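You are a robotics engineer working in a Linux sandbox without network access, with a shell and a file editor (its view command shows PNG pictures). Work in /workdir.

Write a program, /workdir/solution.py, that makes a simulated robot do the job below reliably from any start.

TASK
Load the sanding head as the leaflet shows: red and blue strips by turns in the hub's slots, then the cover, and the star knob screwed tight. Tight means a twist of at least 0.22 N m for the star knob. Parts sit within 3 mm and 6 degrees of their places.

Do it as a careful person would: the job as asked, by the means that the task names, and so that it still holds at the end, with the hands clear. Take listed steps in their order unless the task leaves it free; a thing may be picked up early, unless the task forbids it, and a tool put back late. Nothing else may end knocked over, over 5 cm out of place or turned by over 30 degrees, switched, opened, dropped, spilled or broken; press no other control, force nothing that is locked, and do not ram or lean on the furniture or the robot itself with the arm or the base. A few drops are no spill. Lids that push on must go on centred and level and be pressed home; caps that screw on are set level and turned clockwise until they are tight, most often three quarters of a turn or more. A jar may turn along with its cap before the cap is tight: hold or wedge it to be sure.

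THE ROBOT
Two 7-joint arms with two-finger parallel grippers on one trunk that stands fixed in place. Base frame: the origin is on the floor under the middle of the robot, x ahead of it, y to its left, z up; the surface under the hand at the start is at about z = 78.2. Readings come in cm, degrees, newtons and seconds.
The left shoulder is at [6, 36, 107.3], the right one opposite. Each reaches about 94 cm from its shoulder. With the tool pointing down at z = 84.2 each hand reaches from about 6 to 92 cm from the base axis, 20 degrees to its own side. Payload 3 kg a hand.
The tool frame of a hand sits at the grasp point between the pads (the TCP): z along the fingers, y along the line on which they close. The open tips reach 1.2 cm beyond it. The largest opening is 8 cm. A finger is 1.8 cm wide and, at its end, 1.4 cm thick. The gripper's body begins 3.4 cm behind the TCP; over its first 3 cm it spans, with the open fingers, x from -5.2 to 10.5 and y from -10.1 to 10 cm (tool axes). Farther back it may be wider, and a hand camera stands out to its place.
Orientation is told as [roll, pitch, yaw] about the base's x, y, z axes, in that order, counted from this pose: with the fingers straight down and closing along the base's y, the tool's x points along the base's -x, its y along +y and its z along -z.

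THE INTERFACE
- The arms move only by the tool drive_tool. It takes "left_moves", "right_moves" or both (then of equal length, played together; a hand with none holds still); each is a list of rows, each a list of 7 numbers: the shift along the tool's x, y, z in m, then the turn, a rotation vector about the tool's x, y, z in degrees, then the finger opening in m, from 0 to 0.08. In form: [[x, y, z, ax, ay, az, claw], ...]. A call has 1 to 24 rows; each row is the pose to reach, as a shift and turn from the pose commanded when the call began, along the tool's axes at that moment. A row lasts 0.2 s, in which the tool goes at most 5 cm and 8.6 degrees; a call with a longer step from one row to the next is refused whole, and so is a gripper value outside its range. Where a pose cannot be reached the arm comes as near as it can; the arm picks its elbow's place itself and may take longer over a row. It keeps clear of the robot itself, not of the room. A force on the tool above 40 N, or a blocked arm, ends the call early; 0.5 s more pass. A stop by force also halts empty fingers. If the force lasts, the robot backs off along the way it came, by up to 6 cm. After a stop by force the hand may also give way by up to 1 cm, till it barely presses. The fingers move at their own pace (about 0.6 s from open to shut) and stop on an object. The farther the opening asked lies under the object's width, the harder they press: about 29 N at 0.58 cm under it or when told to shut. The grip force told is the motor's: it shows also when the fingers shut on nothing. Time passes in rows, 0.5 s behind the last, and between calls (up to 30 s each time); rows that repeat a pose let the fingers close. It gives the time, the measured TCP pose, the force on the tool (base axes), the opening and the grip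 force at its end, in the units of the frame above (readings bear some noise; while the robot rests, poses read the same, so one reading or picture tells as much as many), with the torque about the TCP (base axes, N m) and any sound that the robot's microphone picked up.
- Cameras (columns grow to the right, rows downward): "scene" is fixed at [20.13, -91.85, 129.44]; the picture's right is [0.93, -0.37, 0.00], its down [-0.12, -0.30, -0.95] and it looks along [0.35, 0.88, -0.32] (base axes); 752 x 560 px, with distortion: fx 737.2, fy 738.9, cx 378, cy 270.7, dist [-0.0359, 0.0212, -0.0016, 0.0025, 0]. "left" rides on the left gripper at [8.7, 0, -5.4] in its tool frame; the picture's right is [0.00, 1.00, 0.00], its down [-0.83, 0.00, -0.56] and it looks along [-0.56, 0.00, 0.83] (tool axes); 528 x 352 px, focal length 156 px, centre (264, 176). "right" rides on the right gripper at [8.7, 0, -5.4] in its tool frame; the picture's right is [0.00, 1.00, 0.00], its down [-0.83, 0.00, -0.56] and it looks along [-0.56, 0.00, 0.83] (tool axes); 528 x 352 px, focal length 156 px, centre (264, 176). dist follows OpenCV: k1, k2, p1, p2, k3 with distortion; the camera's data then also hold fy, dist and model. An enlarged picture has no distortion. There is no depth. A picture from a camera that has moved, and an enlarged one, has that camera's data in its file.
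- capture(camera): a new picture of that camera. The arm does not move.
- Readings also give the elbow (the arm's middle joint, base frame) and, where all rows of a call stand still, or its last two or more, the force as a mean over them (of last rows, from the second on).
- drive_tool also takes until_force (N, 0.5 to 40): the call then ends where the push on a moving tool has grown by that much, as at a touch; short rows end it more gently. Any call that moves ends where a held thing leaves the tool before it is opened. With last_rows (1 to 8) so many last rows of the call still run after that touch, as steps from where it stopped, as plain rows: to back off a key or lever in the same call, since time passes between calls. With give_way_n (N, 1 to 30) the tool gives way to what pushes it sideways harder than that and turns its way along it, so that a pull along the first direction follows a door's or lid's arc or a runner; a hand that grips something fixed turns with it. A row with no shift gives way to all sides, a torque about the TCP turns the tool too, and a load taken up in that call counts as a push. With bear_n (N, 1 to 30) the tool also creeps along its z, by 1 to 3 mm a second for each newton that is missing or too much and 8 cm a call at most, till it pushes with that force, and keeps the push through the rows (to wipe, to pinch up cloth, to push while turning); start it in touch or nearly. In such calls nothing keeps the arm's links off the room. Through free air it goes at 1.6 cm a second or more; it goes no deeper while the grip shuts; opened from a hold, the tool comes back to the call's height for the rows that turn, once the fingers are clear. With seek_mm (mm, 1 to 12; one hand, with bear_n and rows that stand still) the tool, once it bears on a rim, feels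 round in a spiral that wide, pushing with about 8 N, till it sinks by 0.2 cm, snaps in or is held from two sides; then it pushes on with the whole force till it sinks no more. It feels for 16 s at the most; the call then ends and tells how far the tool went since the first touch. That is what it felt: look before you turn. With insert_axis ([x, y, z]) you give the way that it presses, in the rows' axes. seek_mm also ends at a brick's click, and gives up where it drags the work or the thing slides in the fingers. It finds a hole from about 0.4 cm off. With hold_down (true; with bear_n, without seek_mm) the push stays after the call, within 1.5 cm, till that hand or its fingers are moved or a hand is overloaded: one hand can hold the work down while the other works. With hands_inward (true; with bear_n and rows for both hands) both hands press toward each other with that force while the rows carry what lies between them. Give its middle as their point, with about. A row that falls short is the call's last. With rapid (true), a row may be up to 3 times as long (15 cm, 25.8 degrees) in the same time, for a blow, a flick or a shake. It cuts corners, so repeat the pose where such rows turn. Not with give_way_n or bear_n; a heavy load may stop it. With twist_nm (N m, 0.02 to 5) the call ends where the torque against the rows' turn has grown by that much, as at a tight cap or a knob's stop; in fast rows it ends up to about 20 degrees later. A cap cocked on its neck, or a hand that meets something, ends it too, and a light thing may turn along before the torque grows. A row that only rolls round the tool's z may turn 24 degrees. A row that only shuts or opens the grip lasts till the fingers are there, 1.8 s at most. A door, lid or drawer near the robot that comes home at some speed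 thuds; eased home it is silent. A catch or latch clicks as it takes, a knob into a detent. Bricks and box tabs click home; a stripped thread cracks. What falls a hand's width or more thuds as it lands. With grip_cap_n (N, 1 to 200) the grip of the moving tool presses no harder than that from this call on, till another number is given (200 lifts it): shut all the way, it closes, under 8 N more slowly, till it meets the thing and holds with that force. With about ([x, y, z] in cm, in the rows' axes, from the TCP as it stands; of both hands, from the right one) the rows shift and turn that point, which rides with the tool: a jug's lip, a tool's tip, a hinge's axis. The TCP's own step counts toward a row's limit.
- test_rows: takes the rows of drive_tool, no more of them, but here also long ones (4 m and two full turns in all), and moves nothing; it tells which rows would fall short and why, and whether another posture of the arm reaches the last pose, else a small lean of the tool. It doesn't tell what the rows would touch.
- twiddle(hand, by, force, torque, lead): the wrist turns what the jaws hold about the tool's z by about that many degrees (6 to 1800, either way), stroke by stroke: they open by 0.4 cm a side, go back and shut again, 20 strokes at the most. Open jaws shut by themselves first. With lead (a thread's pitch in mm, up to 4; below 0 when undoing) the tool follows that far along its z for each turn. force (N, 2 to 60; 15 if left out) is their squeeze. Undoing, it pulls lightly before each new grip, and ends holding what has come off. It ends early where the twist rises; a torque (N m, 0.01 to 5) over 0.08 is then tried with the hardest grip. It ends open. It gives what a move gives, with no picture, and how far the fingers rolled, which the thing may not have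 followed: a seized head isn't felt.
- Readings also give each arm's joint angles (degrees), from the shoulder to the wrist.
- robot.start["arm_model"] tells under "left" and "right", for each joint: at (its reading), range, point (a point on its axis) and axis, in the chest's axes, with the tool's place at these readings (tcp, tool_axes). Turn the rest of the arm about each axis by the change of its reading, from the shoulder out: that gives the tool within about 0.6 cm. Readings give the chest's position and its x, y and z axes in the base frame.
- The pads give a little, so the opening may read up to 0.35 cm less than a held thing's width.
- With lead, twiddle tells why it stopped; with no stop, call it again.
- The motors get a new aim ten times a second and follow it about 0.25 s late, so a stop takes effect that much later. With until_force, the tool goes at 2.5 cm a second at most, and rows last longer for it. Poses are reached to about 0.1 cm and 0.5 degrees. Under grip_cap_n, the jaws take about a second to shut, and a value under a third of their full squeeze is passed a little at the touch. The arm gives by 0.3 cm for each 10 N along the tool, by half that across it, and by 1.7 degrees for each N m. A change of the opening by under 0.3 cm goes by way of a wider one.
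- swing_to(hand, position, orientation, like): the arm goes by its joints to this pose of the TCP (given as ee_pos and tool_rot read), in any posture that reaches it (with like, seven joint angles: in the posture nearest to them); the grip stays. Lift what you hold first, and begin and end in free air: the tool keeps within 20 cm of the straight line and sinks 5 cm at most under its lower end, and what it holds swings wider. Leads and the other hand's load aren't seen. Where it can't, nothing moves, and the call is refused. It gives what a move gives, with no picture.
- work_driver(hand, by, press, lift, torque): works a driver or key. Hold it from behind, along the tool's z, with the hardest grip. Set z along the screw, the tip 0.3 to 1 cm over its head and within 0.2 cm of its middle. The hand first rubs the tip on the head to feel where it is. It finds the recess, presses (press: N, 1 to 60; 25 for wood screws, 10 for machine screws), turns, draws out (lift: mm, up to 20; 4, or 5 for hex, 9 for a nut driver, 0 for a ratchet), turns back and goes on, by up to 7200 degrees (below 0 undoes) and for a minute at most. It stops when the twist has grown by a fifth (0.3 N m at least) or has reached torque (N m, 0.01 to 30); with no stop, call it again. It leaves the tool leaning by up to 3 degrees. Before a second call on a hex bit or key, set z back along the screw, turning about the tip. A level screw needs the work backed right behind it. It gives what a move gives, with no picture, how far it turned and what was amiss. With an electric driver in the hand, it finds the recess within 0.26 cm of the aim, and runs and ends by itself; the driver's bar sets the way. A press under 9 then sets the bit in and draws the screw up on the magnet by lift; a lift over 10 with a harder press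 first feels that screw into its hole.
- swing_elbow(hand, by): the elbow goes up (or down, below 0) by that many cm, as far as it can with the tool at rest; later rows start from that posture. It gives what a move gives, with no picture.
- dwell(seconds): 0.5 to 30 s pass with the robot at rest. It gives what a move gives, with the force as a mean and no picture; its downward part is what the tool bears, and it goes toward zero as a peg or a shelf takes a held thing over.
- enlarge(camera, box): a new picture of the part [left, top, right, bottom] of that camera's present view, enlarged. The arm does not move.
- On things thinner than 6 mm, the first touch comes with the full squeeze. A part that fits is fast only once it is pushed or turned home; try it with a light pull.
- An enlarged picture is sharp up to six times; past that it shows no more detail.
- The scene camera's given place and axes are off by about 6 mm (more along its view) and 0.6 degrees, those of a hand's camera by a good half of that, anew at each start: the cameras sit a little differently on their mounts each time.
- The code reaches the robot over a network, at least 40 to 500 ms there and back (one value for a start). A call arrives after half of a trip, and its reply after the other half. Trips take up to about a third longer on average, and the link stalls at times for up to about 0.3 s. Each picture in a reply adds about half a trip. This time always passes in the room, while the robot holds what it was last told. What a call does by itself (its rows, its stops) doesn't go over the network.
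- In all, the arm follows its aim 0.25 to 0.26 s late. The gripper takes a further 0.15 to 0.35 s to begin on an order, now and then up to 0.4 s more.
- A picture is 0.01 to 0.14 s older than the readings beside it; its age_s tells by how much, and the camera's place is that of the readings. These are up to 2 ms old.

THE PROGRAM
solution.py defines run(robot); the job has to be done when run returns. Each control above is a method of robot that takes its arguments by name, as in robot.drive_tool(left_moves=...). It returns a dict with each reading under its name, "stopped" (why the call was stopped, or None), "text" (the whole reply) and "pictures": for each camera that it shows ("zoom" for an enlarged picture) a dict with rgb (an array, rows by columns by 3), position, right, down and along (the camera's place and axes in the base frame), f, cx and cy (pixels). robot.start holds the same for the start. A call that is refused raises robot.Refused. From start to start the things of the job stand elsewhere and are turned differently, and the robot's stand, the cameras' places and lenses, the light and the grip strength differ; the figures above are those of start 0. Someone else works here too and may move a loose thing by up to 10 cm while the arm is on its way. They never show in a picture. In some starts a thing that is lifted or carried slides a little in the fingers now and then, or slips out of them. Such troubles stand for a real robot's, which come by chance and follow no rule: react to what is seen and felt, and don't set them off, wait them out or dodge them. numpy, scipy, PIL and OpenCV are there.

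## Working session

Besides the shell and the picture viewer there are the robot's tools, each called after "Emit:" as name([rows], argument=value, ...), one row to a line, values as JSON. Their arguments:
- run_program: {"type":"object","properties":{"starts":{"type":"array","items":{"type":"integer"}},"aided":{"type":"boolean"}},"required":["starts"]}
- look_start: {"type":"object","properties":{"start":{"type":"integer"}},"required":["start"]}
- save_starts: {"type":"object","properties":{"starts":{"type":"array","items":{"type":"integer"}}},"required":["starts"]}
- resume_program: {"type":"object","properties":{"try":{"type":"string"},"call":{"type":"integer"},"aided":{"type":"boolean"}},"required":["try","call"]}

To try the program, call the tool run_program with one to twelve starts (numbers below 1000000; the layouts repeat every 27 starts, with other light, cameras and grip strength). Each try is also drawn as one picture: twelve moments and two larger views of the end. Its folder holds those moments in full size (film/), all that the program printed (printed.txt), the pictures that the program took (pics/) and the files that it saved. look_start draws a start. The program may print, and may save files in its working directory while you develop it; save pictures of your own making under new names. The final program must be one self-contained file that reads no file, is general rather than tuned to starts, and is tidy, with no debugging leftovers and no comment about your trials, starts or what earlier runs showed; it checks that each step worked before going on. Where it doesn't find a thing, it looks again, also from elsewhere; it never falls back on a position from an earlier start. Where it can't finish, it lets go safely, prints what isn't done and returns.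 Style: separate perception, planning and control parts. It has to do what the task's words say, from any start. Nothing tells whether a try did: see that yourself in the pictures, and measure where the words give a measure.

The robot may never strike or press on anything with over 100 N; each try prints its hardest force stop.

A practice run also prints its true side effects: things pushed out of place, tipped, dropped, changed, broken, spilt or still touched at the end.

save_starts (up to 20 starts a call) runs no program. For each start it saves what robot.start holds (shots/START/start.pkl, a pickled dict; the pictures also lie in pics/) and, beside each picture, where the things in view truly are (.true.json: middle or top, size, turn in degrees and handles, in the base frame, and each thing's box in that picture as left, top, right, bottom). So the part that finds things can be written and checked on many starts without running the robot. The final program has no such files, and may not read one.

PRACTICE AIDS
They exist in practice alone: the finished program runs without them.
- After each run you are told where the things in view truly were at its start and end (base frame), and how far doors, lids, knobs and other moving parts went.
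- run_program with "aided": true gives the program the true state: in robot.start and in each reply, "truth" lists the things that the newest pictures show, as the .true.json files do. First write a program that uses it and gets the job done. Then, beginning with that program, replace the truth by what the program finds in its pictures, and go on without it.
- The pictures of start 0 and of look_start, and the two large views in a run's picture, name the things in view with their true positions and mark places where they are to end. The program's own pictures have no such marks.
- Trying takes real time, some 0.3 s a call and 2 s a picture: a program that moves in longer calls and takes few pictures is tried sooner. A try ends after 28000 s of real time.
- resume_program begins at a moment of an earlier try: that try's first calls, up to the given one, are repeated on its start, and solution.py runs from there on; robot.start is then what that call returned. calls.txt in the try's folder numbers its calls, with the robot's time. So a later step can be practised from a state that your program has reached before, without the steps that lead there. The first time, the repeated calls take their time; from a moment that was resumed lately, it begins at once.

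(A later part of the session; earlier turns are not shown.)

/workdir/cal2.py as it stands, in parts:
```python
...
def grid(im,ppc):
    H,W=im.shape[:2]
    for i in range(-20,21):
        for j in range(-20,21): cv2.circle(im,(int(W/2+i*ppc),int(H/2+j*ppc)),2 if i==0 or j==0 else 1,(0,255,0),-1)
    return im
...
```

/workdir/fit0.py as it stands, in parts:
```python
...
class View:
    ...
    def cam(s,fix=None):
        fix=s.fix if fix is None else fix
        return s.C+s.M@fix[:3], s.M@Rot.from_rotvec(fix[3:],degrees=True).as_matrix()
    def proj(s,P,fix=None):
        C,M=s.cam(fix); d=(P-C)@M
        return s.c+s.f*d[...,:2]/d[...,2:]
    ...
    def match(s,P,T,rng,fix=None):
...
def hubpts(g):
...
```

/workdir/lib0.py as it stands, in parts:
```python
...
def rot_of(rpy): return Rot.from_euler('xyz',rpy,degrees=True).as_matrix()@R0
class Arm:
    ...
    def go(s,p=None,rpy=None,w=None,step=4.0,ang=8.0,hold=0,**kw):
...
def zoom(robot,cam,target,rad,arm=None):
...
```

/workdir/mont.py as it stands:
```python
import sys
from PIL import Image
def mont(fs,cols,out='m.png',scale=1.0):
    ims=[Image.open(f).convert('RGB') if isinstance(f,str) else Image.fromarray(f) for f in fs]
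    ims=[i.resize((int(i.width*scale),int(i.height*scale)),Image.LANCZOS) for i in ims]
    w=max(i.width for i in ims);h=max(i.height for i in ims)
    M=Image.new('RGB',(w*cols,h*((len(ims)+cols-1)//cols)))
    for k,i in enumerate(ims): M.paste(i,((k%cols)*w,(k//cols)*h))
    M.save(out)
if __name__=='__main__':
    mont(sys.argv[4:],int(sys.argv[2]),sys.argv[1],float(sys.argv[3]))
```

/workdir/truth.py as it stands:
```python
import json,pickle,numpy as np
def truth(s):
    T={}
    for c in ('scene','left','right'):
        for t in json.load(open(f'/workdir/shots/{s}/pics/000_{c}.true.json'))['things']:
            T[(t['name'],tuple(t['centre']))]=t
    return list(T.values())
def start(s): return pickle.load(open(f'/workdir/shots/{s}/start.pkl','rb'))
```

View /workdir/m.png

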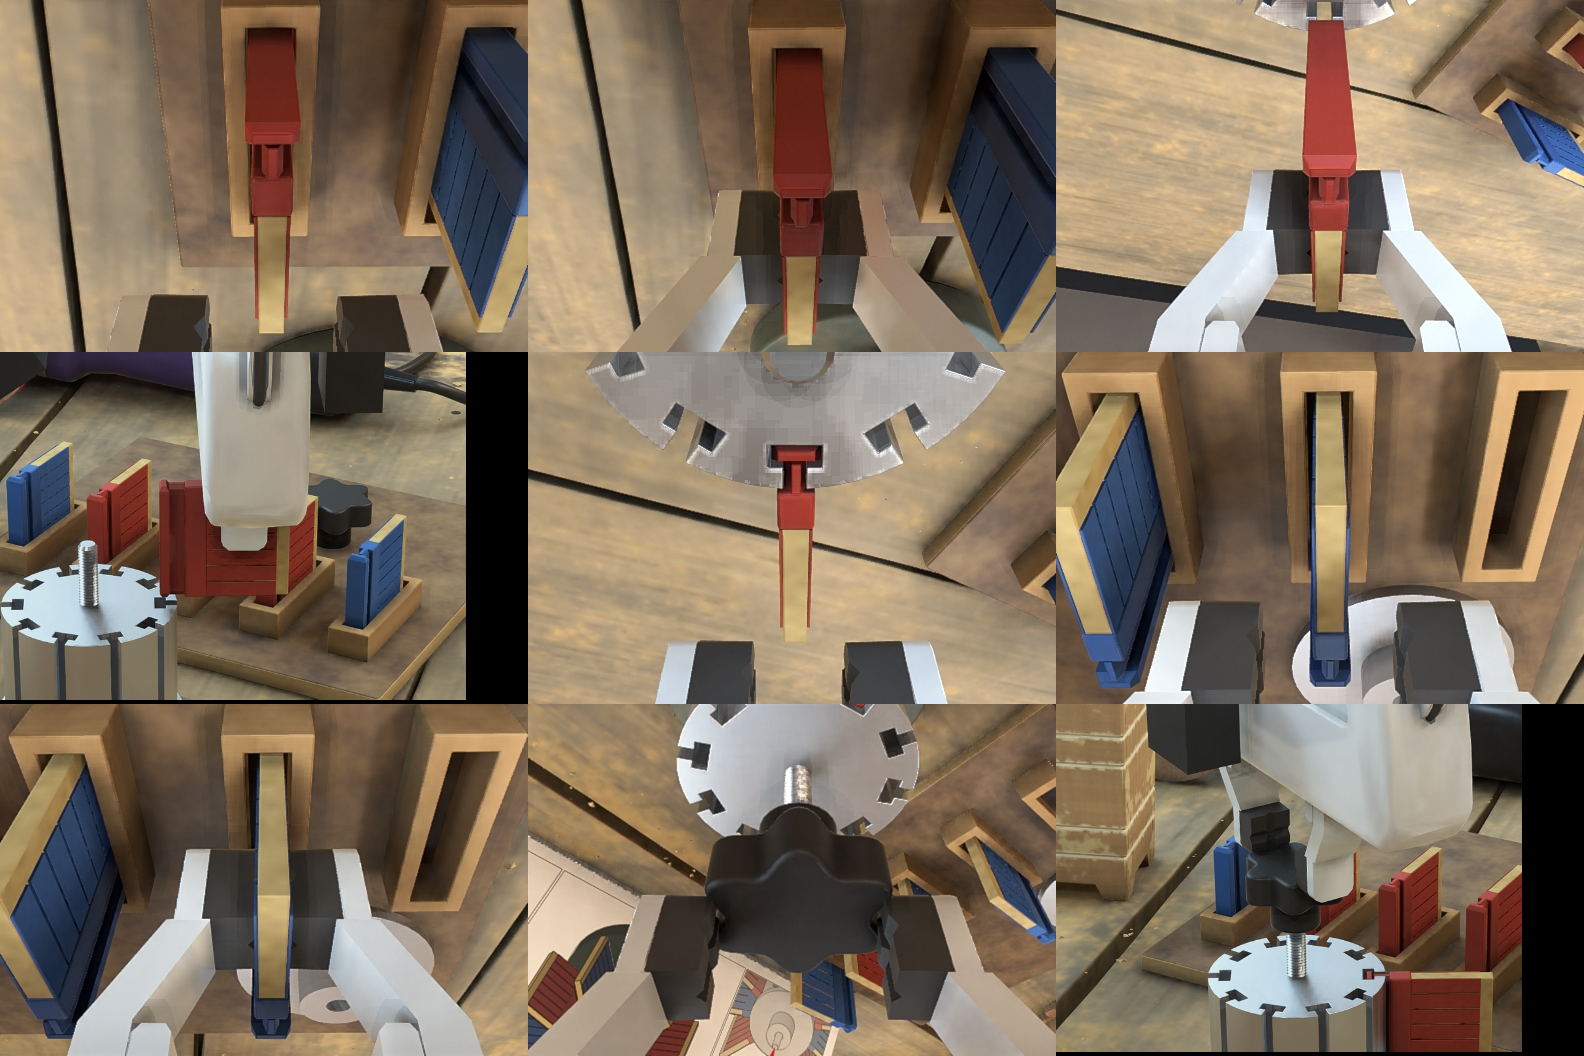

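```bash
cd /workdir; cat lib0.py > solution.py; cat >> solution.py <<'E'
def run(robot):
    L=Arm(robot,'left'); R=Arm(robot,'right')
    out=[]
    L.go([45,40,110]); R.go([58,-5,108])
    hub=np.array([t for t in robot.capture(camera='right')['truth'] if 'slotted' in t['name']][0]['centre']); hub[2]=86.8
    def shot(A,tag,t,rad):
        o=zoom(robot,A.side,t,rad,A); out.append((tag,A.side,A.last,o,A.p.copy(),A.R.copy()))
    def view(A,tag,t,rpy,dist,rad,off=4.0):
        Q=rot_of(rpy); A.go(np.array(t)-Q@np.array([off,0,dist]),rpy,hold=2); shot(A,tag,t,rad)
    for A,sg in ((R,1),(L,-1)):
        for rpy,dist,off in (([0,-25,0],11,2),([0,0,sg*100],9,0),([0,0,sg*190],10,5)):
            if sg<0 and rpy[2]: rpy[0]=12 if abs(rpy[2])<150 else 0; rpy[1]=0 if abs(rpy[2])<150 else 12
            view(A,'hub',hub,rpy,dist,4.5,off)
        A.go([58,hub[1]-sg*10,103],[0,0,sg*90])
        for dx,dy,pit in ((-10,8,0),(-10,20,0),(-10,32,0),(3,32,-15),(3,20,-15),(3,8,-15)):
            A.go([hub[0]+dx,hub[1]-sg*dy,99-pit/7],[0,pit,0],hold=2)
            out.append(('wide',A.side,A.last,robot.capture(camera=A.side),A.p.copy(),A.R.copy()))
        if sg>0:
            d=A.R.T@(hub+[0,0,6]-A.p)/100; rv=Rot.from_matrix(A.R.T@rot_of([0,0,0])).as_rotvec(degrees=True)
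            for e in (0,0.4,0.8,3):
                d=A.R.T@(hub+[e,0,6]-A.p)/100
                t=robot.test_rows(right_moves=[[*map(float,d),*map(float,rv),0.08]]); print(e,{k:v for k,v in t.items() if k in('text',)})
            r=A.go(hub+[0,0,6],[0,0,0],hold=2); print(r['right_ee_pos'],r['right_tool_rot'],r['right_joint angles'],r['stopped'])
        A.go([45,-sg*40,110],[0,0,0])
    pickle.dump(out,open('out.pkl','wb'))
E
```

```text
(no output)
```

Emit:
run_program(starts=[3,17,14], aided=true)

```text
start 3: the program ran to its end; ended at 78 s after 48 calls; force stops 0; side effects: none; picture: runs/006_start3/film.png
truly, at the start (base frame, cm): red sanding strip middle [68.9, 15.4, 81.6], turned -84.0 degrees; blue sanding strip middle [73.5, 15.9, 81.6], turned -84.0 degrees; red sanding strip middle [82.6, 16.8, 81.6], turned -84.0 degrees; blue sanding strip middle [78.1, 16.4, 81.6], turned -84.0 degrees; red sanding strip middle [74.3, -15.5, 81.6], turned -95.0 degrees; blue sanding strip middle [87.2, 17.3, 81.6], turned -84.0 degrees; red sanding strip middle [78.9, -15.9, 81.6], turned -95.0 degrees; blue sanding strip middle [69.7, -15.1, 81.6], turned -95.0 degrees; red sanding strip middle [83.5, -16.4, 81.6], turned -95.0 degrees; blue sanding strip middle [88.1, -16.8, 81.6], turned -95.0 degrees; hub cover middle [73.0, 25.4, 79.9], turned 174.0 degrees; star knob middle [71.5, -28.8, 80.4], turned 53.0 degrees; parts board middle [77.6, 20.8, 79.3], turned -84.0 degrees; parts board middle [78.5, -20.4, 79.3], turned -95.0 degrees; rough wooden holder middle [73.5, 42.0, 81.4], turned -160.0 degrees; slotted hub middle [77.5, 0.0, 83.8], turned -90.0 degrees
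truly, at the end (base frame, cm): red sanding strip middle [68.9, 15.4, 81.6], turned -84.0 degrees; blue sanding strip middle [73.5, 15.9, 81.6], turned -84.0 degrees; red sanding strip middle [82.6, 16.8, 81.6], turned -84.0 degrees; blue sanding strip middle [78.1, 16.4, 81.6], turned -84.0 degrees; red sanding strip middle [74.3, -15.5, 81.6], turned -95.0 degrees; blue sanding strip middle [87.2, 17.3, 81.6], turned -84.0 degrees; red sanding strip middle [78.9, -15.9, 81.6], turned -95.0 degrees; blue sanding strip middle [69.7, -15.1, 81.6], turned -95.0 degrees; red sanding strip middle [83.5, -16.4, 81.6], turned -95.0 degrees; blue sanding strip middle [88.1, -16.8, 81.6], turned -95.0 degrees; hub cover middle [73.0, 25.4, 79.9], turned 174.0 degrees; star knob middle [71.5, -28.8, 80.4], turned 53.0 degrees; rough wooden holder middle [73.5, 42.0, 81.4], turned -160.0 degrees
truly, parts that move: grinder switch slides from 0 (shut) to 12 (open) mm: -0 at the start, -0 to -0 on the way, -0 at the end; speed dial turns from 0 (shut) to 180 (open) degrees: 90 at the start, 90 to 90 on the way, 90 at the end
0 {'text': 'every row is in reach'}
0.4 {'text': 'every row is in reach'}
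0.8 {'text': 'every row is in reach'}
3 {'text': 'right hand would fall short: row 1 (row 1: the arm is stretched; short by 3.3 cm and 4.0 degrees; no clear posture reaches the last pose from here; it does with the tool turned by [21.0, -21.0, 0.0] degrees about the base axes)'}
[77.48, -0.08, 92.85] [0.0, -0.2, -0.2] [20.9, 63.5, 14.3, 40.4, -13.2, 77.0, 30.5] None

start 17: the program ran to its end; ended at 69 s after 48 calls; force stops 0; side effects: none; picture: runs/006_start17/film.png
truly, at the start (base frame, cm): red sanding strip middle [63.8, 10.3, 81.6], turned -92.0 degrees; blue sanding strip middle [68.4, 10.1, 81.6], turned -92.0 degrees; red sanding strip middle [77.6, 9.8, 81.6], turned -92.0 degrees; blue sanding strip middle [73.0, 10.0, 81.6], turned -92.0 degrees; red sanding strip middle [67.3, -21.9, 81.6], turned -80.0 degrees; blue sanding strip middle [82.2, 9.7, 81.6], turned -92.0 degrees; red sanding strip middle [71.8, -21.0, 81.6], turned -80.0 degrees; blue sanding strip middle [62.7, -22.7, 81.6], turned -80.0 degrees; red sanding strip middle [76.3, -20.2, 81.6], turned -80.0 degrees; blue sanding strip middle [80.9, -19.4, 81.6], turned -80.0 degrees; hub cover middle [69.9, 20.6, 79.9], turned -154.0 degrees; star knob middle [76.7, -38.7, 80.0], turned -169.0 degrees; parts board middle [72.6, -25.5, 79.3], turned -80.0 degrees; rough wooden holder middle [68.5, 37.0, 81.4], turned -160.0 degrees; parts board middle [73.2, 14.5, 79.3], turned -92.0 degrees; slotted hub middle [72.5, -5.0, 83.8], turned -90.0 degrees
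truly, at the end (base frame, cm): red sanding strip middle [63.8, 10.3, 81.6], turned -92.0 degrees; blue sanding strip middle [68.4, 10.1, 81.6], turned -92.0 degrees; red sanding strip middle [77.6, 9.8, 81.6], turned -92.0 degrees; blue sanding strip middle [73.0, 10.0, 81.6], turned -92.0 degrees; red sanding strip middle [67.3, -21.9, 81.6], turned -80.0 degrees; blue sanding strip middle [82.2, 9.7, 81.6], turned -92.0 degrees; red sanding strip middle [71.8, -21.0, 81.6], turned -80.0 degrees; blue sanding strip middle [62.7, -22.7, 81.6], turned -80.0 degrees; red sanding strip middle [76.3, -20.2, 81.6], turned -80.0 degrees; blue sanding strip middle [80.9, -19.4, 81.6], turned -80.0 degrees; hub cover middle [69.9, 20.6, 79.9], turned -154.0 degrees; star knob middle [76.7, -38.7, 80.0], turned -169.0 degrees; rough wooden holder middle [68.5, 37.0, 81.4], turned -160.0 degrees; rough wooden holder middle [77.0, 39.0, 81.4], turned -162.0 degrees; parts board middle [72.6, -25.5, 79.3], turned -80.0 degrees
truly, parts that move: grinder switch slides from 0 (shut) to 12 (open) mm: -0 at the start, -0 to -0 on the way, -0 at the end; speed dial turns from 0 (shut) to 180 (open) degrees: 90 at the start, 90 to 90 on the way, 90 at the end
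0 {'text': 'every row is in reach'}
0.4 {'text': 'every row is in reach'}
0.8 {'text': 'every row is in reach'}
3 {'text': 'every row is in reach'}
[72.81, -4.99, 93.03] [-0.1, 0.0, 0.0] [8.3, 44.6, 23.3, 76.6, -18.3, 62.6, 34.1] None

start 14: the program ran to its end; ended at 63 s after 48 calls; force stops 0; side effects: none; picture: runs/006_start14/film.png
truly, at the start (base frame, cm): red sanding strip middle [67.0, 25.9, 81.6], turned -91.0 degrees; blue sanding strip middle [71.6, 25.8, 81.6], turned -91.0 degrees; red sanding strip middle [80.8, 25.6, 81.6], turned -91.0 degrees; blue sanding strip middle [76.2, 25.7, 81.6], turned -91.0 degrees; red sanding strip middle [69.9, -5.5, 81.6], turned -90.0 degrees; blue sanding strip middle [85.4, 25.5, 81.6], turned -91.0 degrees; red sanding strip middle [74.5, -5.5, 81.6], turned -90.0 degrees; blue sanding strip middle [65.3, -5.5, 81.6], turned -90.0 degrees; red sanding strip middle [79.1, -5.5, 81.6], turned -90.0 degrees; blue sanding strip middle [83.7, -5.5, 81.6], turned -90.0 degrees; hub cover middle [79.1, 35.9, 79.9], turned 22.0 degrees; star knob middle [81.7, -24.7, 79.5], turned -88.0 degrees; parts board middle [74.5, -10.0, 79.3], turned -90.0 degrees; rough wooden holder middle [68.5, 52.0, 81.4], turned -160.0 degrees; slotted hub middle [72.5, 10.0, 83.8], turned -90.0 degrees; parts board middle [76.3, 30.2, 79.3], turned -91.0 degrees
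truly, at the end (base frame, cm): red sanding strip middle [67.0, 25.9, 81.6], turned -91.0 degrees; blue sanding strip middle [71.6, 25.8, 81.6], turned -91.0 degrees; red sanding strip middle [80.8, 25.6, 81.6], turned -91.0 degrees; blue sanding strip middle [76.2, 25.7, 81.6], turned -91.0 degrees; red sanding strip middle [69.9, -5.5, 81.6], turned -90.0 degrees; blue sanding strip middle [85.4, 25.5, 81.6], turned -91.0 degrees; red sanding strip middle [74.5, -5.5, 81.6], turned -90.0 degrees; blue sanding strip middle [65.3, -5.5, 81.6], turned -90.0 degrees; red sanding strip middle [79.1, -5.5, 81.6], turned -90.0 degrees; blue sanding strip middle [83.7, -5.5, 81.6], turned -90.0 degrees; hub cover middle [79.1, 35.9, 79.9], turned 22.0 degrees; star knob middle [81.7, -24.7, 79.5], turned -88.0 degrees; rough wooden holder middle [68.5, 52.0, 81.4], turned -160.0 degrees
truly, parts that move: grinder switch slides from 0 (shut) to 12 (open) mm: -0 at the start, -0 to -0 on the way, -0 at the end; speed dial turns from 0 (shut) to 180 (open) degrees: 90 at the start, 90 to 90 on the way, 90 at the end
0 {'text': 'every row is in reach'}
0.4 {'text': 'every row is in reach'}
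0.8 {'text': 'right hand would fall short: row 1 (row 1: the arm is stretched; short by 0.5 cm and 1.0 degrees; no clear posture reaches the last pose from here; it does with the tool turned by [30.0, -2.0, 0.0] degrees about the base axes)'}
3 {'text': 'right hand would fall short: row 1 (row 1: the arm is stretched; short by 2.7 cm and 3.0 degrees; no clear posture reaches the last pose from here; it does with the tool turned by [20.0, -23.0, 0.0] degrees about the base axes)'}
[72.28, 9.98, 92.79] [1.1, -0.9, -4.5] [32.5, 64.7, 5.7, 37.7, -5.1, 76.4, 40.5] None
```

```bash
cd /workdir; cat > st0.py <<'E'
from fit0 import *
from mont import mont
import sys,time
ims=[]
for s,hub in ((3,(77.5,0)),(17,(72.5,-5)),(14,(72.5,10))):
    o=pickle.load(open(f'runs/006_start{s}/out.pkl','rb')); fixes={}
    for side in('right','left'):
        V=[View(x[3]['pictures']['zoom']) for x in o if x[0]=='hub' and x[1]==side]
        x=np.r_[np.zeros(6),hub,86.8,0]; P0,T0=hubpts([3.6,2.675,3.145,.485,.215])
        def model(x):
            q=Rot.from_euler('z',x[9],degrees=True).as_matrix(); return P0@q.T+x[6:9],T0@q.T
        for it,rng in enumerate((25,25,20,15,10,10,6,6,4,3,3)):
            P,T=model(x); m=[v.match(P,T,rng,x[:6]) for v in V]
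            def res(x):
                P,_=model(x); return np.concatenate([(((v.proj(P,x[:6])-a)*n).sum(1))[ok] for v,(a,n,ok) in zip(V,m)])
            r=least_squares(res,x,loss='cauchy',f_scale=rng/4); x=r.x
        print(s,side,x,np.median(abs(r.fun))); fixes[side]=x[:6]
    pickle.dump(fixes,open(f'fix{s}.pkl','wb'))
    V=[]
    for x in o:
        if x[0]=='wide': v=View(x[3]['pictures'][x[1]]); v.fix=fixes[x[1]]; V.append(v)
    if s==17: mont([v.rgb for v in V[:6]],3,'m2.png')
    t0=time.time()
    own=np.ones((352,528),np.float32); own[295:]=0
    for sg in(1,-1): cv2.fillPoly(own,[np.array([[264+sg*a,b] for a,b in((48,205),(105,205),(205,295),(60,295))])],0)
    G=[]
    for v in V:
        g=np.log(v.rgb.astype(np.float32)+12); g=cv2.GaussianBlur(g,(0,0),.7)-cv2.GaussianBlur(g,(0,0),2.5); g=g.mean(2)
        g/=np.sqrt(cv2.GaussianBlur(g*g,(0,0),2.5)+0.006**2); G.append(g*own)
    zs=np.arange(77.2,106,0.4); clouds=[]
    uu,vv=np.meshgrid(np.arange(528),np.arange(352))
    for i,v in enumerate(V):
        C,M=v.cam(); K=np.array([[v.f,0,v.c[0]],[0,v.f,v.c[1]],[0,0,1]]); B=M@np.linalg.inv(K)
        nb=sorted(range(len(V)),key=lambda j:np.linalg.norm(V[j].C-C))[1:5]
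        inv=np.linspace(1/70,1/11,130); S=[]
        for w in inv:
            sc=[]
            for j in nb:
                u=V[j]; C2,M2=u.cam(); K2=np.array([[u.f,0,u.c[0]],[0,u.f,u.c[1]],[0,0,1]])
                H=K2@M2.T@(B+w*np.outer(C-C2,[0,0,1]))
                sc.append(cv2.blur(G[i]*cv2.warpPerspective(G[j],H,(528,352),flags=cv2.INTER_LINEAR|cv2.WARP_INVERSE_MAP),(7,7)))
            S.append(np.maximum(sc,0.1).sum(0))
        S=np.array(S); k=S.argmax(0); best=S.max(0); d=1/inv[k]
        P=C+d[...,None]*(np.stack([uu,vv,np.ones_like(uu)],-1)@B.T); clouds.append((P,d,best>1.1))
    pts=[]
    for i,(P,d,ok) in enumerate(clouds):
        Q=P[ok]; n=np.zeros(len(Q))
        for j,u in enumerate(V):
            if j==i: continue
            C2,M2=u.cam(); z=(Q-C2)@M2[:,2]; uv=np.round(u.proj(Q)).astype(int); ins=(z>1)&(uv>=0).all(1)&(uv<[528,352]).all(1); uv[~ins]=0
            n+=ins&clouds[j][2][uv[:,1],uv[:,0]]&(abs(clouds[j][1][uv[:,1],uv[:,0]]-z)<0.02*z)
        pts.append(Q[n>=2])
    Q=np.concatenate(pts); print(time.time()-t0,len(Q))
    ij=np.floor((Q[:,:2]-np.array(hub)+[30,55])/0.5).astype(int); ok=(ij>=0).all(1)&(ij<[140,220]).all(1)
    Hm=np.zeros((140,220)); np.maximum.at(Hm,tuple(ij[ok].T),Q[ok,2])
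    im=cv2.applyColorMap(np.clip((Hm-77)*14,0,255).astype(np.uint8),cv2.COLORMAP_TURBO)[...,::-1]*(Hm>0)[...,None]
    ims.append(cv2.resize(im.astype(np.uint8),None,fx=3.4,fy=3.4,interpolation=cv2.INTER_NEAREST))
mont(ims,2)
E
python3 st0.py
```

```text
3 right [-0.106 -0.06  -0.53  -0.072  0.103 -0.421 77.477  0.053 86.857  0.336] 0.16327741856705355
3 left [ 0.278 -0.123  0.199 -0.19  -0.121 -0.164 77.565 -0.058 86.582  0.192] 0.16623560437465076
13.151031970977783 621261
17 right [-0.153 -0.259 -0.068  0.319  0.173 -0.62  72.457 -5.029 86.785  0.239] 0.26399052796293954
17 left [-0.29  -0.084  0.29  -0.213  0.354 -0.431 72.622 -4.923 86.503  0.848] 0.18491181703903548
11.037354469299316 426876
14 right [-0.583 -0.034  0.114 -0.038  0.319 -0.302 72.433 10.001 86.951  0.293] 0.2863927542860428
14 left [-0.35  -0.252  0.512 -0.283  0.393 -0.536 72.632 10.036 86.443  0.601] 0.28413138267135063
9.507458448410034 487298
```

View /workdir/m.png

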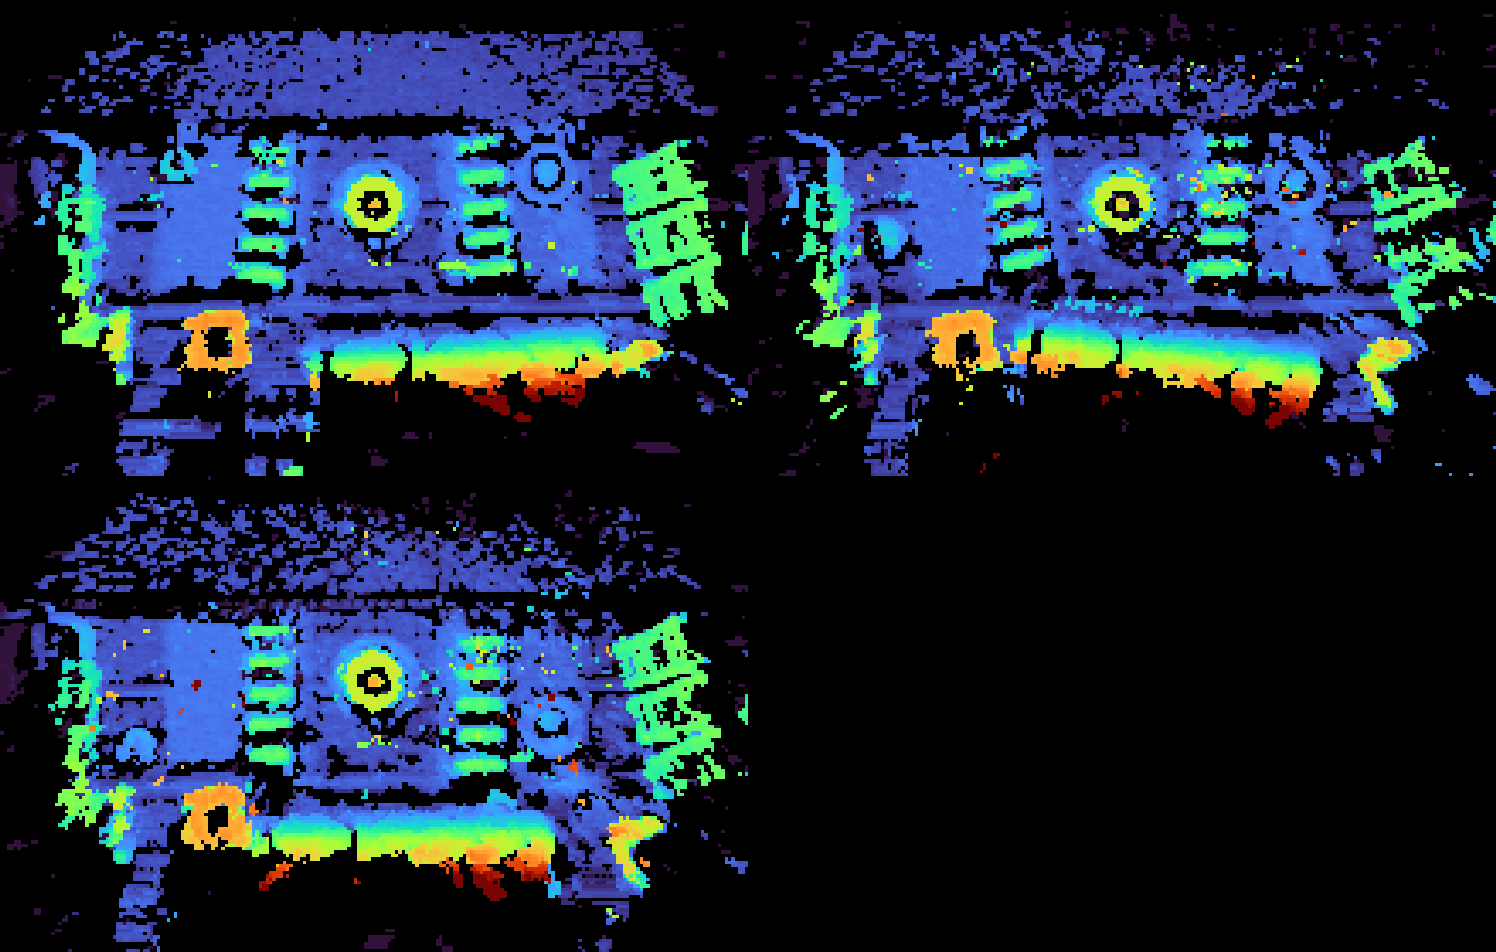

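View /workdir/m2.png

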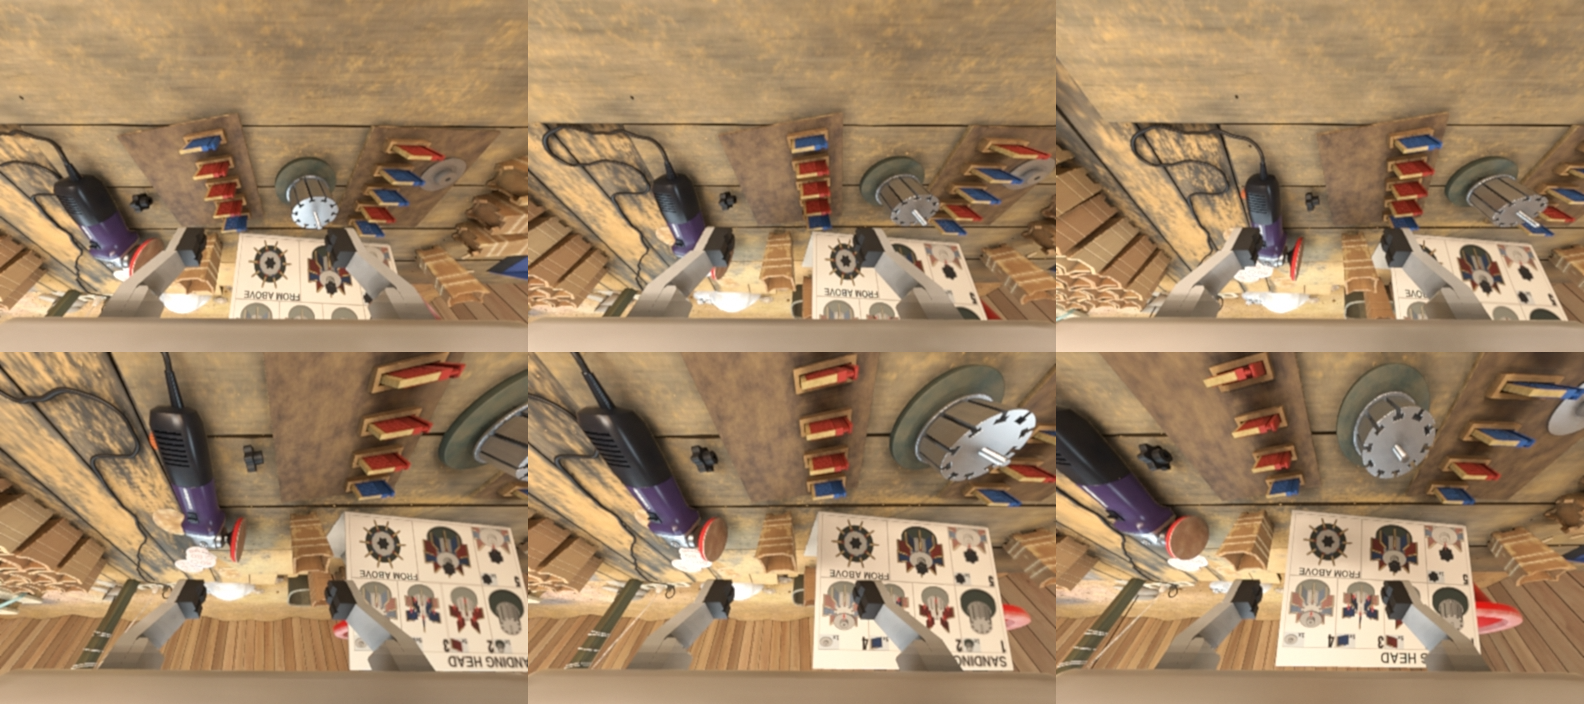

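```bash
cd /workdir; sed -n 36,58p runs/005_start2/calls.txt | tr '\n' ';'; cat lib0.py > solution.py; cat >> solution.py <<'E'
def run(robot):
    L=Arm(robot,'left')
    def P(A,tag):
        r=A.last; s=A.side
        print(tag,r['time_s'],r[s+'_ee_pos'],r[s+'_tool_rot'],r[s+'_joint angles'],'w',r[s+'_width'],r['stopped'],[l for l in r['text'].split('\n') if not l.startswith(('left_','right_','chest','time'))])
    P(L,'s')
    g=np.array([63.1,24.1,80.85])
    L.go(g+[0,0,15],[0,0,0],w=5); P(L,'a')
    L.go(g+[0,0,2]); P(L,'b')
E
```

```text
36 45.9 s drive_tool;37 47.0 s dwell;38 47.1 s enlarge;39 47.2 s enlarge;40 48.1 s drive_tool;41 53.5 s drive_tool;42 55.3 s drive_tool;43 56.3 s drive_tool;44 57.4 s dwell;45 57.5 s enlarge;46 57.6 s enlarge;47 58.7 s drive_tool;48 59.9 s drive_tool;49 61.3 s drive_tool;50 62.7 s drive_tool;51 64.9 s drive_tool;52 66.1 s drive_tool;53 66.9 s drive_tool;54 68.1 s drive_tool;55 69.2 s dwell;56 69.3 s enlarge;57 69.5 s enlarge;58 72.5 s drive_tool;
```

Emit:
resume_program(try="005_start2", call=47)

```text
start 2: the program ran to its end; ended at 61 s after 2 calls; force stops 0; side effects: none; picture: runs/007_start2/film.png
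truly, at the start (base frame, cm): red sanding strip middle [62.0, 15.3, 81.6], turned -84.0 degrees; blue sanding strip middle [66.5, 15.8, 81.6], turned -84.0 degrees; red sanding strip middle [75.7, 16.8, 81.6], turned -84.0 degrees; blue sanding strip middle [71.1, 16.3, 81.6], turned -84.0 degrees; red sanding strip middle [63.1, -16.2, 81.6], turned -101.0 degrees; blue sanding strip middle [80.3, 17.3, 81.6], turned -84.0 degrees; red sanding strip middle [67.6, -17.1, 81.6], turned -101.0 degrees; blue sanding strip middle [58.6, -15.3, 81.6], turned -101.0 degrees; red sanding strip middle [72.1, -18.1, 81.6], turned -101.0 degrees; blue sanding strip middle [76.6, -19.0, 81.6], turned -101.0 degrees; hub cover middle [63.1, 24.1, 79.9], turned -103.0 degrees; star knob middle [62.7, -24.0, 80.4], turned 49.0 degrees; parts board middle [66.7, -21.6, 79.3], turned -101.0 degrees; parts board middle [70.6, 20.8, 79.3], turned -84.0 degrees; slotted hub middle [67.5, 0.0, 83.8], turned -90.0 degrees; rough wooden holder middle [63.5, 42.0, 81.4], turned -160.0 degrees
truly, at the end (base frame, cm): red sanding strip middle [62.4, -1.7, 84.3], turned -162.0 degrees; blue sanding strip middle [66.5, 16.0, 81.6], turned -84.0 degrees; red sanding strip middle [75.7, 16.8, 81.6], turned -84.0 degrees; blue sanding strip middle [71.1, 16.3, 81.6], turned -84.0 degrees; red sanding strip middle [63.1, -16.2, 81.6], turned -101.0 degrees; blue sanding strip middle [80.3, 17.3, 81.6], turned -84.0 degrees; red sanding strip middle [67.6, -17.1, 81.6], turned -101.0 degrees; blue sanding strip middle [58.6, -15.3, 81.6], turned -101.0 degrees; red sanding strip middle [72.1, -18.1, 81.6], turned -101.0 degrees; blue sanding strip middle [76.6, -19.0, 81.6], turned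 -101.0 degrees; hub cover middle [63.1, 24.1, 79.9], turned -103.0 degrees; star knob middle [62.7, -24.0, 80.4], turned 49.0 degrees; slotted hub middle [67.5, 0.0, 83.8], turned -90.0 degrees; parts board middle [70.6, 20.8, 79.3], turned -84.0 degrees; parts board middle [66.7, -21.6, 79.3], turned -101.0 degrees; sanding head leaflet middle [95.9, 6.2, 91.5], turned -87.0 degrees
s 58.7 [63.88, 4.78, 96.69] [0.0, 0.0, 93.3] [-29.9, 76.9, 92.2, 94.6, -76.7, 91.1, -201.6] w 1.62 None ["left joints allow a turn about the tool's z of: [0.0, -340.0]"]
a 59.9 [63.79, 6.53, 96.61] [0.0, -0.1, 85.5] [-31.2, 88.8, 101.3, 96.6, -87.5, 101.1, -208.8] w 4.99 None ['left hand out of reach, approached as far as the arm can: row 2 (row 2: joint 7 at its end (1 is at the shoulder); short by 1.6 cm and 8.0 degrees)', "left joints allow a turn about the tool's z of: [0.0, -330.0]"]
b 61.3 [63.78, 6.59, 83.52] [0.0, -0.2, 85.5] [-32.2, 84.1, 82.1, 98.7, -85.4, 81.5, -208.7] w 4.99 None ["left joints allow a turn about the tool's z of: [0.0, -330.0]"]
```

```bash
cd /workdir; cat > col0.py <<'E'
from fit0 import *
from truth import *
for s in range(0,27,2):
    T=truth(s); o=''
    for cam,nm in (('left','cover'),('right','knob')):
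        v=View(start(s)['pictures'][cam]); L=np.log(cv2.GaussianBlur(v.rgb.astype(np.float32),(0,0),.6)+8)
        rb=L[...,0]-L[...,2]; rg=L[...,0]-L[...,1]; lum=L[...,1]
        w=(rb>.25)&(rb<.95)&(rg<.5); w[280:]=0
        m=[np.median(a[w]) for a in(rb,rg,lum)]
        t=[t for t in T if nm in t['name']][0]; c=np.array(t['centre'])
        P=c+(np.array([[2.4,0,-.4],[-2.4,0,-.4],[0,2.4,-.4],[0,-2.4,-.4],[.9,0,.8]]) if nm=='cover' else np.array([[0,0,1.3],[.5,0,1.3],[0,0,.5]]))
        uv=np.clip(np.round(v.proj(P)).astype(int),0,[527,351])
        o+=' | wood %.2f %.2f %.2f p5 %.2f'%(*m,np.percentile(rb[60:190,200:330],5))+f' {nm} '+' '.join('%5.2f'%(np.median(a[uv[:,1],uv[:,0]])-k) for a,k in zip((rb,rg,lum),m))+' red %.2f blue %.2f'%(np.percentile((rg-m[1])[rg-m[1]>.4],70),np.percentile(np.r_[(rb-m[0])[rb-m[0]<-.85],0],30))
    print(s,o)
E
python3 col0.py
```

```text
0  | wood 0.43 0.17 4.85 p5 0.13 cover -0.48 -0.19  0.26 red 1.40 blue -1.16 | wood 0.42 0.16 4.75 p5 0.31 knob -0.43 -0.16 -0.54 red 0.76 blue -1.08
2  | wood 0.41 0.16 4.71 p5 -0.01 cover -0.49 -0.19  0.21 red 1.37 blue -1.20 | wood 0.43 0.17 4.73 p5 0.32 knob -0.52 -0.22 -0.37 red 0.82 blue -1.05
4  | wood 0.42 0.18 4.87 p5 0.11 cover -0.53 -0.22  0.49 red 1.41 blue -1.15 | wood 0.43 0.17 4.95 p5 0.33 knob -0.51 -0.20 -0.33 red 0.80 blue -1.02
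6  | wood 0.41 0.16 4.85 p5 -0.03 cover -0.48 -0.19  0.24 red 1.44 blue -1.21 | wood 0.40 0.16 4.84 p5 0.28 knob -0.40 -0.14 -0.54 red 0.74 blue -1.03
8  | wood 0.45 0.19 4.78 p5 0.07 cover -0.49 -0.20  0.19 red 1.44 blue -1.16 | wood 0.48 0.22 4.74 p5 0.34 knob -0.55 -0.21 -0.35 red 0.90 blue -1.09
10  | wood 0.46 0.18 4.85 p5 0.31 cover -0.55 -0.23  0.45 red 1.48 blue -1.16 | wood 0.44 0.17 4.97 p5 0.28 knob -0.50 -0.20 -0.41 red 0.79 blue -1.05
12  | wood 0.44 0.17 4.76 p5 0.35 cover -0.58 -0.24  0.44 red 1.47 blue -1.15 | wood 0.41 0.16 4.75 p5 0.29 knob -0.52 -0.20 -0.49 red 0.90 blue -1.04
14  | wood 0.36 0.12 4.82 p5 0.27 cover -0.51 -0.21  0.60 red 1.50 blue -1.16 | wood 0.47 0.19 4.77 p5 0.37 knob -0.50 -0.21 -0.22 red 0.89 blue -1.02
16  | wood 0.43 0.17 4.92 p5 -0.08 cover -0.59 -0.25  0.44 red 1.47 blue -1.20 | wood 0.42 0.17 4.76 p5 0.22 knob -0.59 -0.25 -0.21 red 0.78 blue -1.23
18  | wood 0.45 0.17 4.90 p5 0.34 cover -0.49 -0.20  0.62 red 1.52 blue -1.17 | wood 0.39 0.15 4.89 p5 0.30 knob -0.45 -0.17 -0.45 red 0.79 blue -1.05
20  | wood 0.47 0.22 4.75 p5 0.01 cover -0.54 -0.22  0.25 red 1.51 blue -1.21 | wood 0.44 0.18 4.74 p5 0.33 knob -0.58 -0.24 -0.22 red 0.81 blue -1.09
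22  | wood 0.50 0.20 4.91 p5 0.08 cover -0.49 -0.20  0.24 red 1.36 blue -1.17 | wood 0.44 0.17 4.98 p5 0.32 knob -0.50 -0.20 -0.38 red 0.92 blue -1.03
24  | wood 0.46 0.17 4.95 p5 0.24 cover -0.56 -0.23  0.45 red 1.48 blue -1.18 | wood 0.51 0.21 4.90 p5 0.36 knob -0.47 -0.18 -0.47 red 0.80 blue -1.00
26  | wood 0.46 0.17 4.87 p5 0.15 cover -0.52 -0.21  0.32 red 1.40 blue -1.17 | wood 0.49 0.20 4.88 p5 0.34 knob -0.47 -0.18 -0.45 red 0.82 blue -1.06
```

```bash
mkdir -p /workdir/src; cd /workdir; cat > src/a_models.py <<'E'
"""Load the sanding head: five red strips, five blue strips, the cover, the star knob.

The file has five parts: models, perception, planning, control and the job.
Lengths are in cm, angles in degrees, poses are 4 x 4 matrices in the base frame.
"""
import itertools
import math
from collections import namedtuple
from functools import cached_property

import cv2
import numpy as np
from numpy.linalg import inv, norm
from scipy import ndimage
from scipy.optimize import least_squares, linear_sum_assignment
from scipy.spatial import ConvexHull
from scipy.spatial.transform import Rotation

# =============================================================================
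# Models: geometry helpers and the shapes of the parts and of the gripper
# =============================================================================

X, Y, Z = np.eye(3)

BENCH_Z = 78.2
HUB_TOP_Z = BENCH_Z + 8.6
POCKET_Z = BENCH_Z + 3.35    # middle of a strip that stands in its pocket
POCKET_DEPTH = 1.4
POCKET_PITCH = 4.6
SLOTS = 10
SLOT_DEPTH = 5.0
SEAT_RADIUS = 5.32           # from the hub's axis to the middle of a seated strip
STUD_HEIGHT = 2.7
STRIP_HEIGHT = 4.9
COVER_HEIGHT = 1.6
KNOB_HEIGHT = 2.6

NOTHING, RED, BLUE, BLACK, METAL, PLAIN = range(6)   # how a surface looks


def unit(v):
    return v / (norm(v, axis=-1, keepdims=True) + 1e-12)


def dot(a, b):
    return (a * b).sum(-1)


def frame(position=(0, 0, 0), rotation=np.eye(3)):
    pose = np.eye(4)
    pose[:3, :3], pose[:3, 3] = rotation, position
    return pose


def turn(axis, degrees=1.0):
    return frame(rotation=Rotation.from_rotvec(np.multiply(axis, degrees), degrees=True).as_matrix())


def nudge(change):
    """The pose given by a shift and a rotation vector."""
    return frame(change[:3]) @ turn(change[3:])


def rotation_vector(pose):
    return Rotation.from_matrix(pose[:3, :3]).as_rotvec(degrees=True)


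def raised(pose, height):
    return frame(height * Z) @ pose


def apply(pose, points):
    return np.asarray(points) @ pose[:3, :3].T + pose[:3, 3]


def heading(vector):
    return math.degrees(math.atan2(vector[1], vector[0]))


def wrapped(degrees, period=360.0):
    return (degrees + period / 2) % period - period / 2


def polar(radius, degrees):
    angle = np.radians(degrees)
    return radius * np.stack([np.cos(angle), np.sin(angle)], -1)


def lattice(*axes):
    return np.stack(np.meshgrid(*axes, indexing="ij"), -1).reshape(-1, len(axes)).astype(float)


def both(half):
    return -half, half


def prism(outline, low, high):
    return np.array([[x, y, z] for x, y in outline for z in (low, high)])


def cylinder(radius, low, high, sides=36):
    return prism(polar(radius, np.arange(sides) * 360 / sides), low, high)


Edges = namedtuple("Edges", "points tangents normal_a normal_b")


class Shape:
    """A union of convex pieces, each given as (corners, look).

    The edges of `traced` pieces are sought in pictures; `bulk` pieces only take up room.
    """

    def __init__(self, traced, bulk=(), spacing=0.15):
        pieces = list(traced) + list(bulk)
        self.hulls = [ConvexHull(corners) for corners, _ in pieces]
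        self.looks = np.array([look for _, look in pieces])
        faces = [np.unique(hull.equations.round(5), axis=0) for hull in self.hulls]
        self.planes = np.concatenate(faces)
        self.starts = np.cumsum([0] + [len(f) for f in faces[:-1]])
        self.corners = np.concatenate([corners for corners, _ in pieces])
        self.radius = norm(self.corners, axis=1).max()
        samples = [self._edge_samples(k, spacing) for k in range(len(traced))]
        self.edges = Edges(*np.concatenate(samples).transpose(1, 0, 2)) if samples else None

    def _edge_samples(self, piece, spacing):
        hull, rows = self.hulls[piece], []
        for i, neighbours in enumerate(hull.neighbors):
            for k, j in enumerate(neighbours):
                a, b = hull.points[np.delete(hull.simplices[i], k)]
                normal_a, normal_b = hull.equations[[i, j], :3]
                if i < j and normal_a @ normal_b < 0.9999 and norm(b - a) > 0.05:
                    count = max(1, round(norm(b - a) / spacing))
                    rows += [[a + (b - a) * (n + 0.5) / count, unit(b - a), normal_a, normal_b]
                             for n in range(count)]
        rows = np.array(rows)
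        outside = np.maximum.reduceat(rows[:, 0] @ self.planes[:, :3].T + self.planes[:, 3], self.starts, 1)
        alike = (self.looks == self.looks[piece]) & (np.arange(len(self.looks)) != piece)
        return rows[(outside[:, alike] > 0.001).all(1)]

    def cast(self, origin, rays):
        """For unit rays from one origin: the distance to the first hit, and its look."""
        slope = (rays @ self.planes[:, :3].T).astype(np.float32)
        slope[slope == 0] = 1e-9
        reach = -(self.planes[:, :3] @ origin + self.planes[:, 3]).astype(np.float32) / slope
        enter = np.maximum.reduceat(np.where(slope < 0, reach, 0), self.starts, 1)
        leave = np.minimum.reduceat(np.where(slope > 0, reach, np.inf), self.starts, 1)
        enter[enter >= leave] = np.inf
        distance = enter.min(1)
        return distance, np.where(np.isfinite(distance), self.looks[enter.argmin(1)], NOTHING)

    def skin(self, spacing):
        """Points spread over the surface, the corners among them."""
        points = []
        for hull in self.hulls:
            for a, b, c in hull.points[hull.simplices]:
                steps = np.linspace(0, 1, 2 + int(3 * max(norm(b - a), norm(c - a)) / spacing))
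                shares = lattice(steps, steps)
                points.append(a + shares[shares.sum(1) <= 1.001] @ np.array([b - a, c - a]))
        points = np.concatenate(points)
        kept = np.unique(np.round(points / spacing), axis=0, return_index=True)[1]
        return np.concatenate([self.corners, points[kept]])


class Thing:
    """A shape at a pose, with the look by which it is told from its background."""

    def __init__(self, shape, pose, look=PLAIN):
        self.shape, self.pose, self.look = shape, pose, look

    @property
    def position(self):
        return self.pose[:3, 3]

    @property
    def corners(self):
        return apply(self.pose, self.shape.corners)

    def at(self, pose):
        return Thing(self.shape, pose, self.look)


def first_hit(things, origin, rays):
    """Distance and look of the first surface that each unit ray meets."""
    distance, look = np.full(len(rays), np.inf), np.full(len(rays), NOTHING)
    for thing in things:
        offset = thing.position - origin
        near = np.flatnonzero(offset @ offset - (rays @ offset) ** 2 < thing.shape.radius ** 2)
        if len(near):
            rotation = thing.pose[:3, :3]
            found, looks = thing.shape.cast(-offset @ rotation, rays[near] @ rotation)
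            closer = found < distance[near]
            distance[near[closer]], look[near[closer]] = found[closer], looks[closer]
    return distance, look


def strip_shape(colour):
    """Origin in the middle, x from the T-foot to the outer edge, z along the foot."""
    foot = [lattice((-2.6, -2.2), both(0.44), both(2.2)), lattice((-2.48, -2.32), both(0.32), both(2.45))]
    neck = [lattice((-2.3, -1.6), both(0.15), both(2.2)), lattice((-2.3, -1.6), both(0.06), both(2.45))]
    spine = lattice((-1.6, -0.74), both(0.355), both(2.45))
    flaps = [lattice((-0.74, 2.1), (0.27 * side, 0.34 * side), both(2.44)) for side in (-1, 1)]
    core = lattice((-0.74, 2.6), both(0.27), both(2.45))
    painted = [np.concatenate(foot), np.concatenate(neck), spine] + flaps
    return Shape([(piece, colour) for piece in painted] + [(core, PLAIN)])


def hub_shape():
    """Origin in the middle of the top face, x through a slot."""
    back, shoulder, neck = (2.675, 0.485), (3.145, 0.485), (3.145, 0.215)
    web = [back, shoulder, polar(3.14, 18), polar(2.6, 18)]
    lip = [neck, shoulder, polar(3.14, 18), *polar(3.6, np.linspace(3.42, 18, 4))]
    spins = [turn(Z, 360 / SLOTS * k) @ np.diag([1, side, 1, 1]) for k in range(SLOTS) for side in (-1, 1)]
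    face = [apply(spin, prism(outline, -0.004, 0)) for spin in spins for outline in (web, lip)]
    face.append(np.concatenate([apply(spin, prism([back], -0.004, 0)) for spin in spins]))
    bulk = [cylinder(3.58, -SLOT_DEPTH, -0.01), cylinder(3.9, -7.0, -SLOT_DEPTH, 18),
            cylinder(6.0, -8.6, -7.0, 24), cylinder(0.42, 0, STUD_HEIGHT, 12)]
    return Shape([(piece, METAL) for piece in face], [(piece, PLAIN) for piece in bulk], spacing=0.25)


def cover_shape():
    """Origin in the middle, z toward the boss. Its rims mirror the bench and so look plain."""
    faces = [cylinder(3.41, -0.452, -0.448), cylinder(1.39, 0.798, 0.802), cylinder(3.41, -0.802, -0.798)]
    hole = cylinder(0.45, -0.806, 0.806, 18)
    bulk = [cylinder(3.41, -0.8, -0.45), cylinder(1.39, -0.45, 0.8)]
    return Shape([(face, METAL) for face in faces] + [(hole, PLAIN)], [(piece, PLAIN) for piece in bulk], 0.3)


def knob_shape():
    """Origin in the middle, z toward the star, x through the tip of a lobe."""
    lobe = np.concatenate([polar(0.38, np.linspace(-60, 60, 6)) + (1.68, 0), polar(1.49, np.array([-30, 30]))])
    bar = prism(np.concatenate([lobe, -lobe]), -0.05, 1.28)
    pieces = [apply(turn(Z, angle), bar) for angle in (0, 60, 120)] + [cylinder(1.0, -1.3, 0, 18)]
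    return Shape([(piece, BLACK) for piece in pieces])


def board_shape(side):
    """Origin and axes of the strip in the middle pocket; the plate extends along side * x."""
    floor = -STRIP_HEIGHT / 2
    rise = (floor, floor + POCKET_DEPTH)
    walls = [lattice(both(3.3), (0.55 * s, 1.03 * s), rise) for s in (-1, 1)]
    walls += [lattice((2.8 * s, 3.3 * s), both(1.03), rise) for s in (-1, 1)]
    pockets = [wall + k * POCKET_PITCH * Y for k in range(-2, 3) for wall in walls]
    plate = lattice((-6.0 * side, 15.0 * side), both(12.0), (BENCH_Z - POCKET_Z, floor))
    return Shape([], [(piece, PLAIN) for piece in pockets + [plate]])


def finger_shape():
    """In the tool's axes, with the pad's face at y = 0."""
    tip = lattice(both(0.88), (0, 1.42), (-0.6, 1.17))
    link = np.concatenate([lattice(both(0.9), (0.8, 1.42), [-0.6]), lattice(both(1.05), (1.7, 2.5), [-2.35])])
    root = lattice(both(1.05), (1.15, 2.5), (-3.4, -2.35))
    return Shape([], [(piece, PLAIN) for piece in (tip, link, root)])


def hand_shapes():
    """The gripper's body, and the body with its box, camera and wrist."""
    body = np.concatenate([lattice(both(1.9), both(10.1), [-3.4]), lattice(both(2.9), both(10.3), [-10])])
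    box = lattice((-5.2, -2.5), both(1.8), (-8.4, -4.7))
    camera = np.array([[x, y, z] for y in both(1.4)
                       for x, z in ((9.4, -5.1), (10.6, -7.2), (8.6, -8.6), (7.2, -6.4), (2.8, -9.4))])
    wrist = [cylinder(4.6, -11.0, -10.0, 12), cylinder(8.8, -13.0, -11.0, 12)]
    return Shape([], [(body, PLAIN)]), Shape([], [(piece, PLAIN) for piece in [body, box, camera] + wrist])


SHAPES = {RED: strip_shape(RED), BLUE: strip_shape(BLUE), METAL: cover_shape(), BLACK: knob_shape()}
NAMES = {RED: "red strip", BLUE: "blue strip", METAL: "cover", BLACK: "star knob"}
HUB = hub_shape()
BOARDS = {side: board_shape(side) for side in (-1, 1)}
FINGER = finger_shape()
PALM, HAND = hand_shapes()


def part(look, pose):
    return Thing(SHAPES[look], pose, look)


def finger_poses(opening):
    return [turn(Z, angle) @ frame(opening / 2 * Y) for angle in (0, 180)]


def gripper_things(tool, opening):
    return [Thing(PALM, tool)] + [Thing(FINGER, tool @ pose) for pose in finger_poses(opening)]


def slot_seat(slot):
    """The pose of a seated strip in the hub's frame."""
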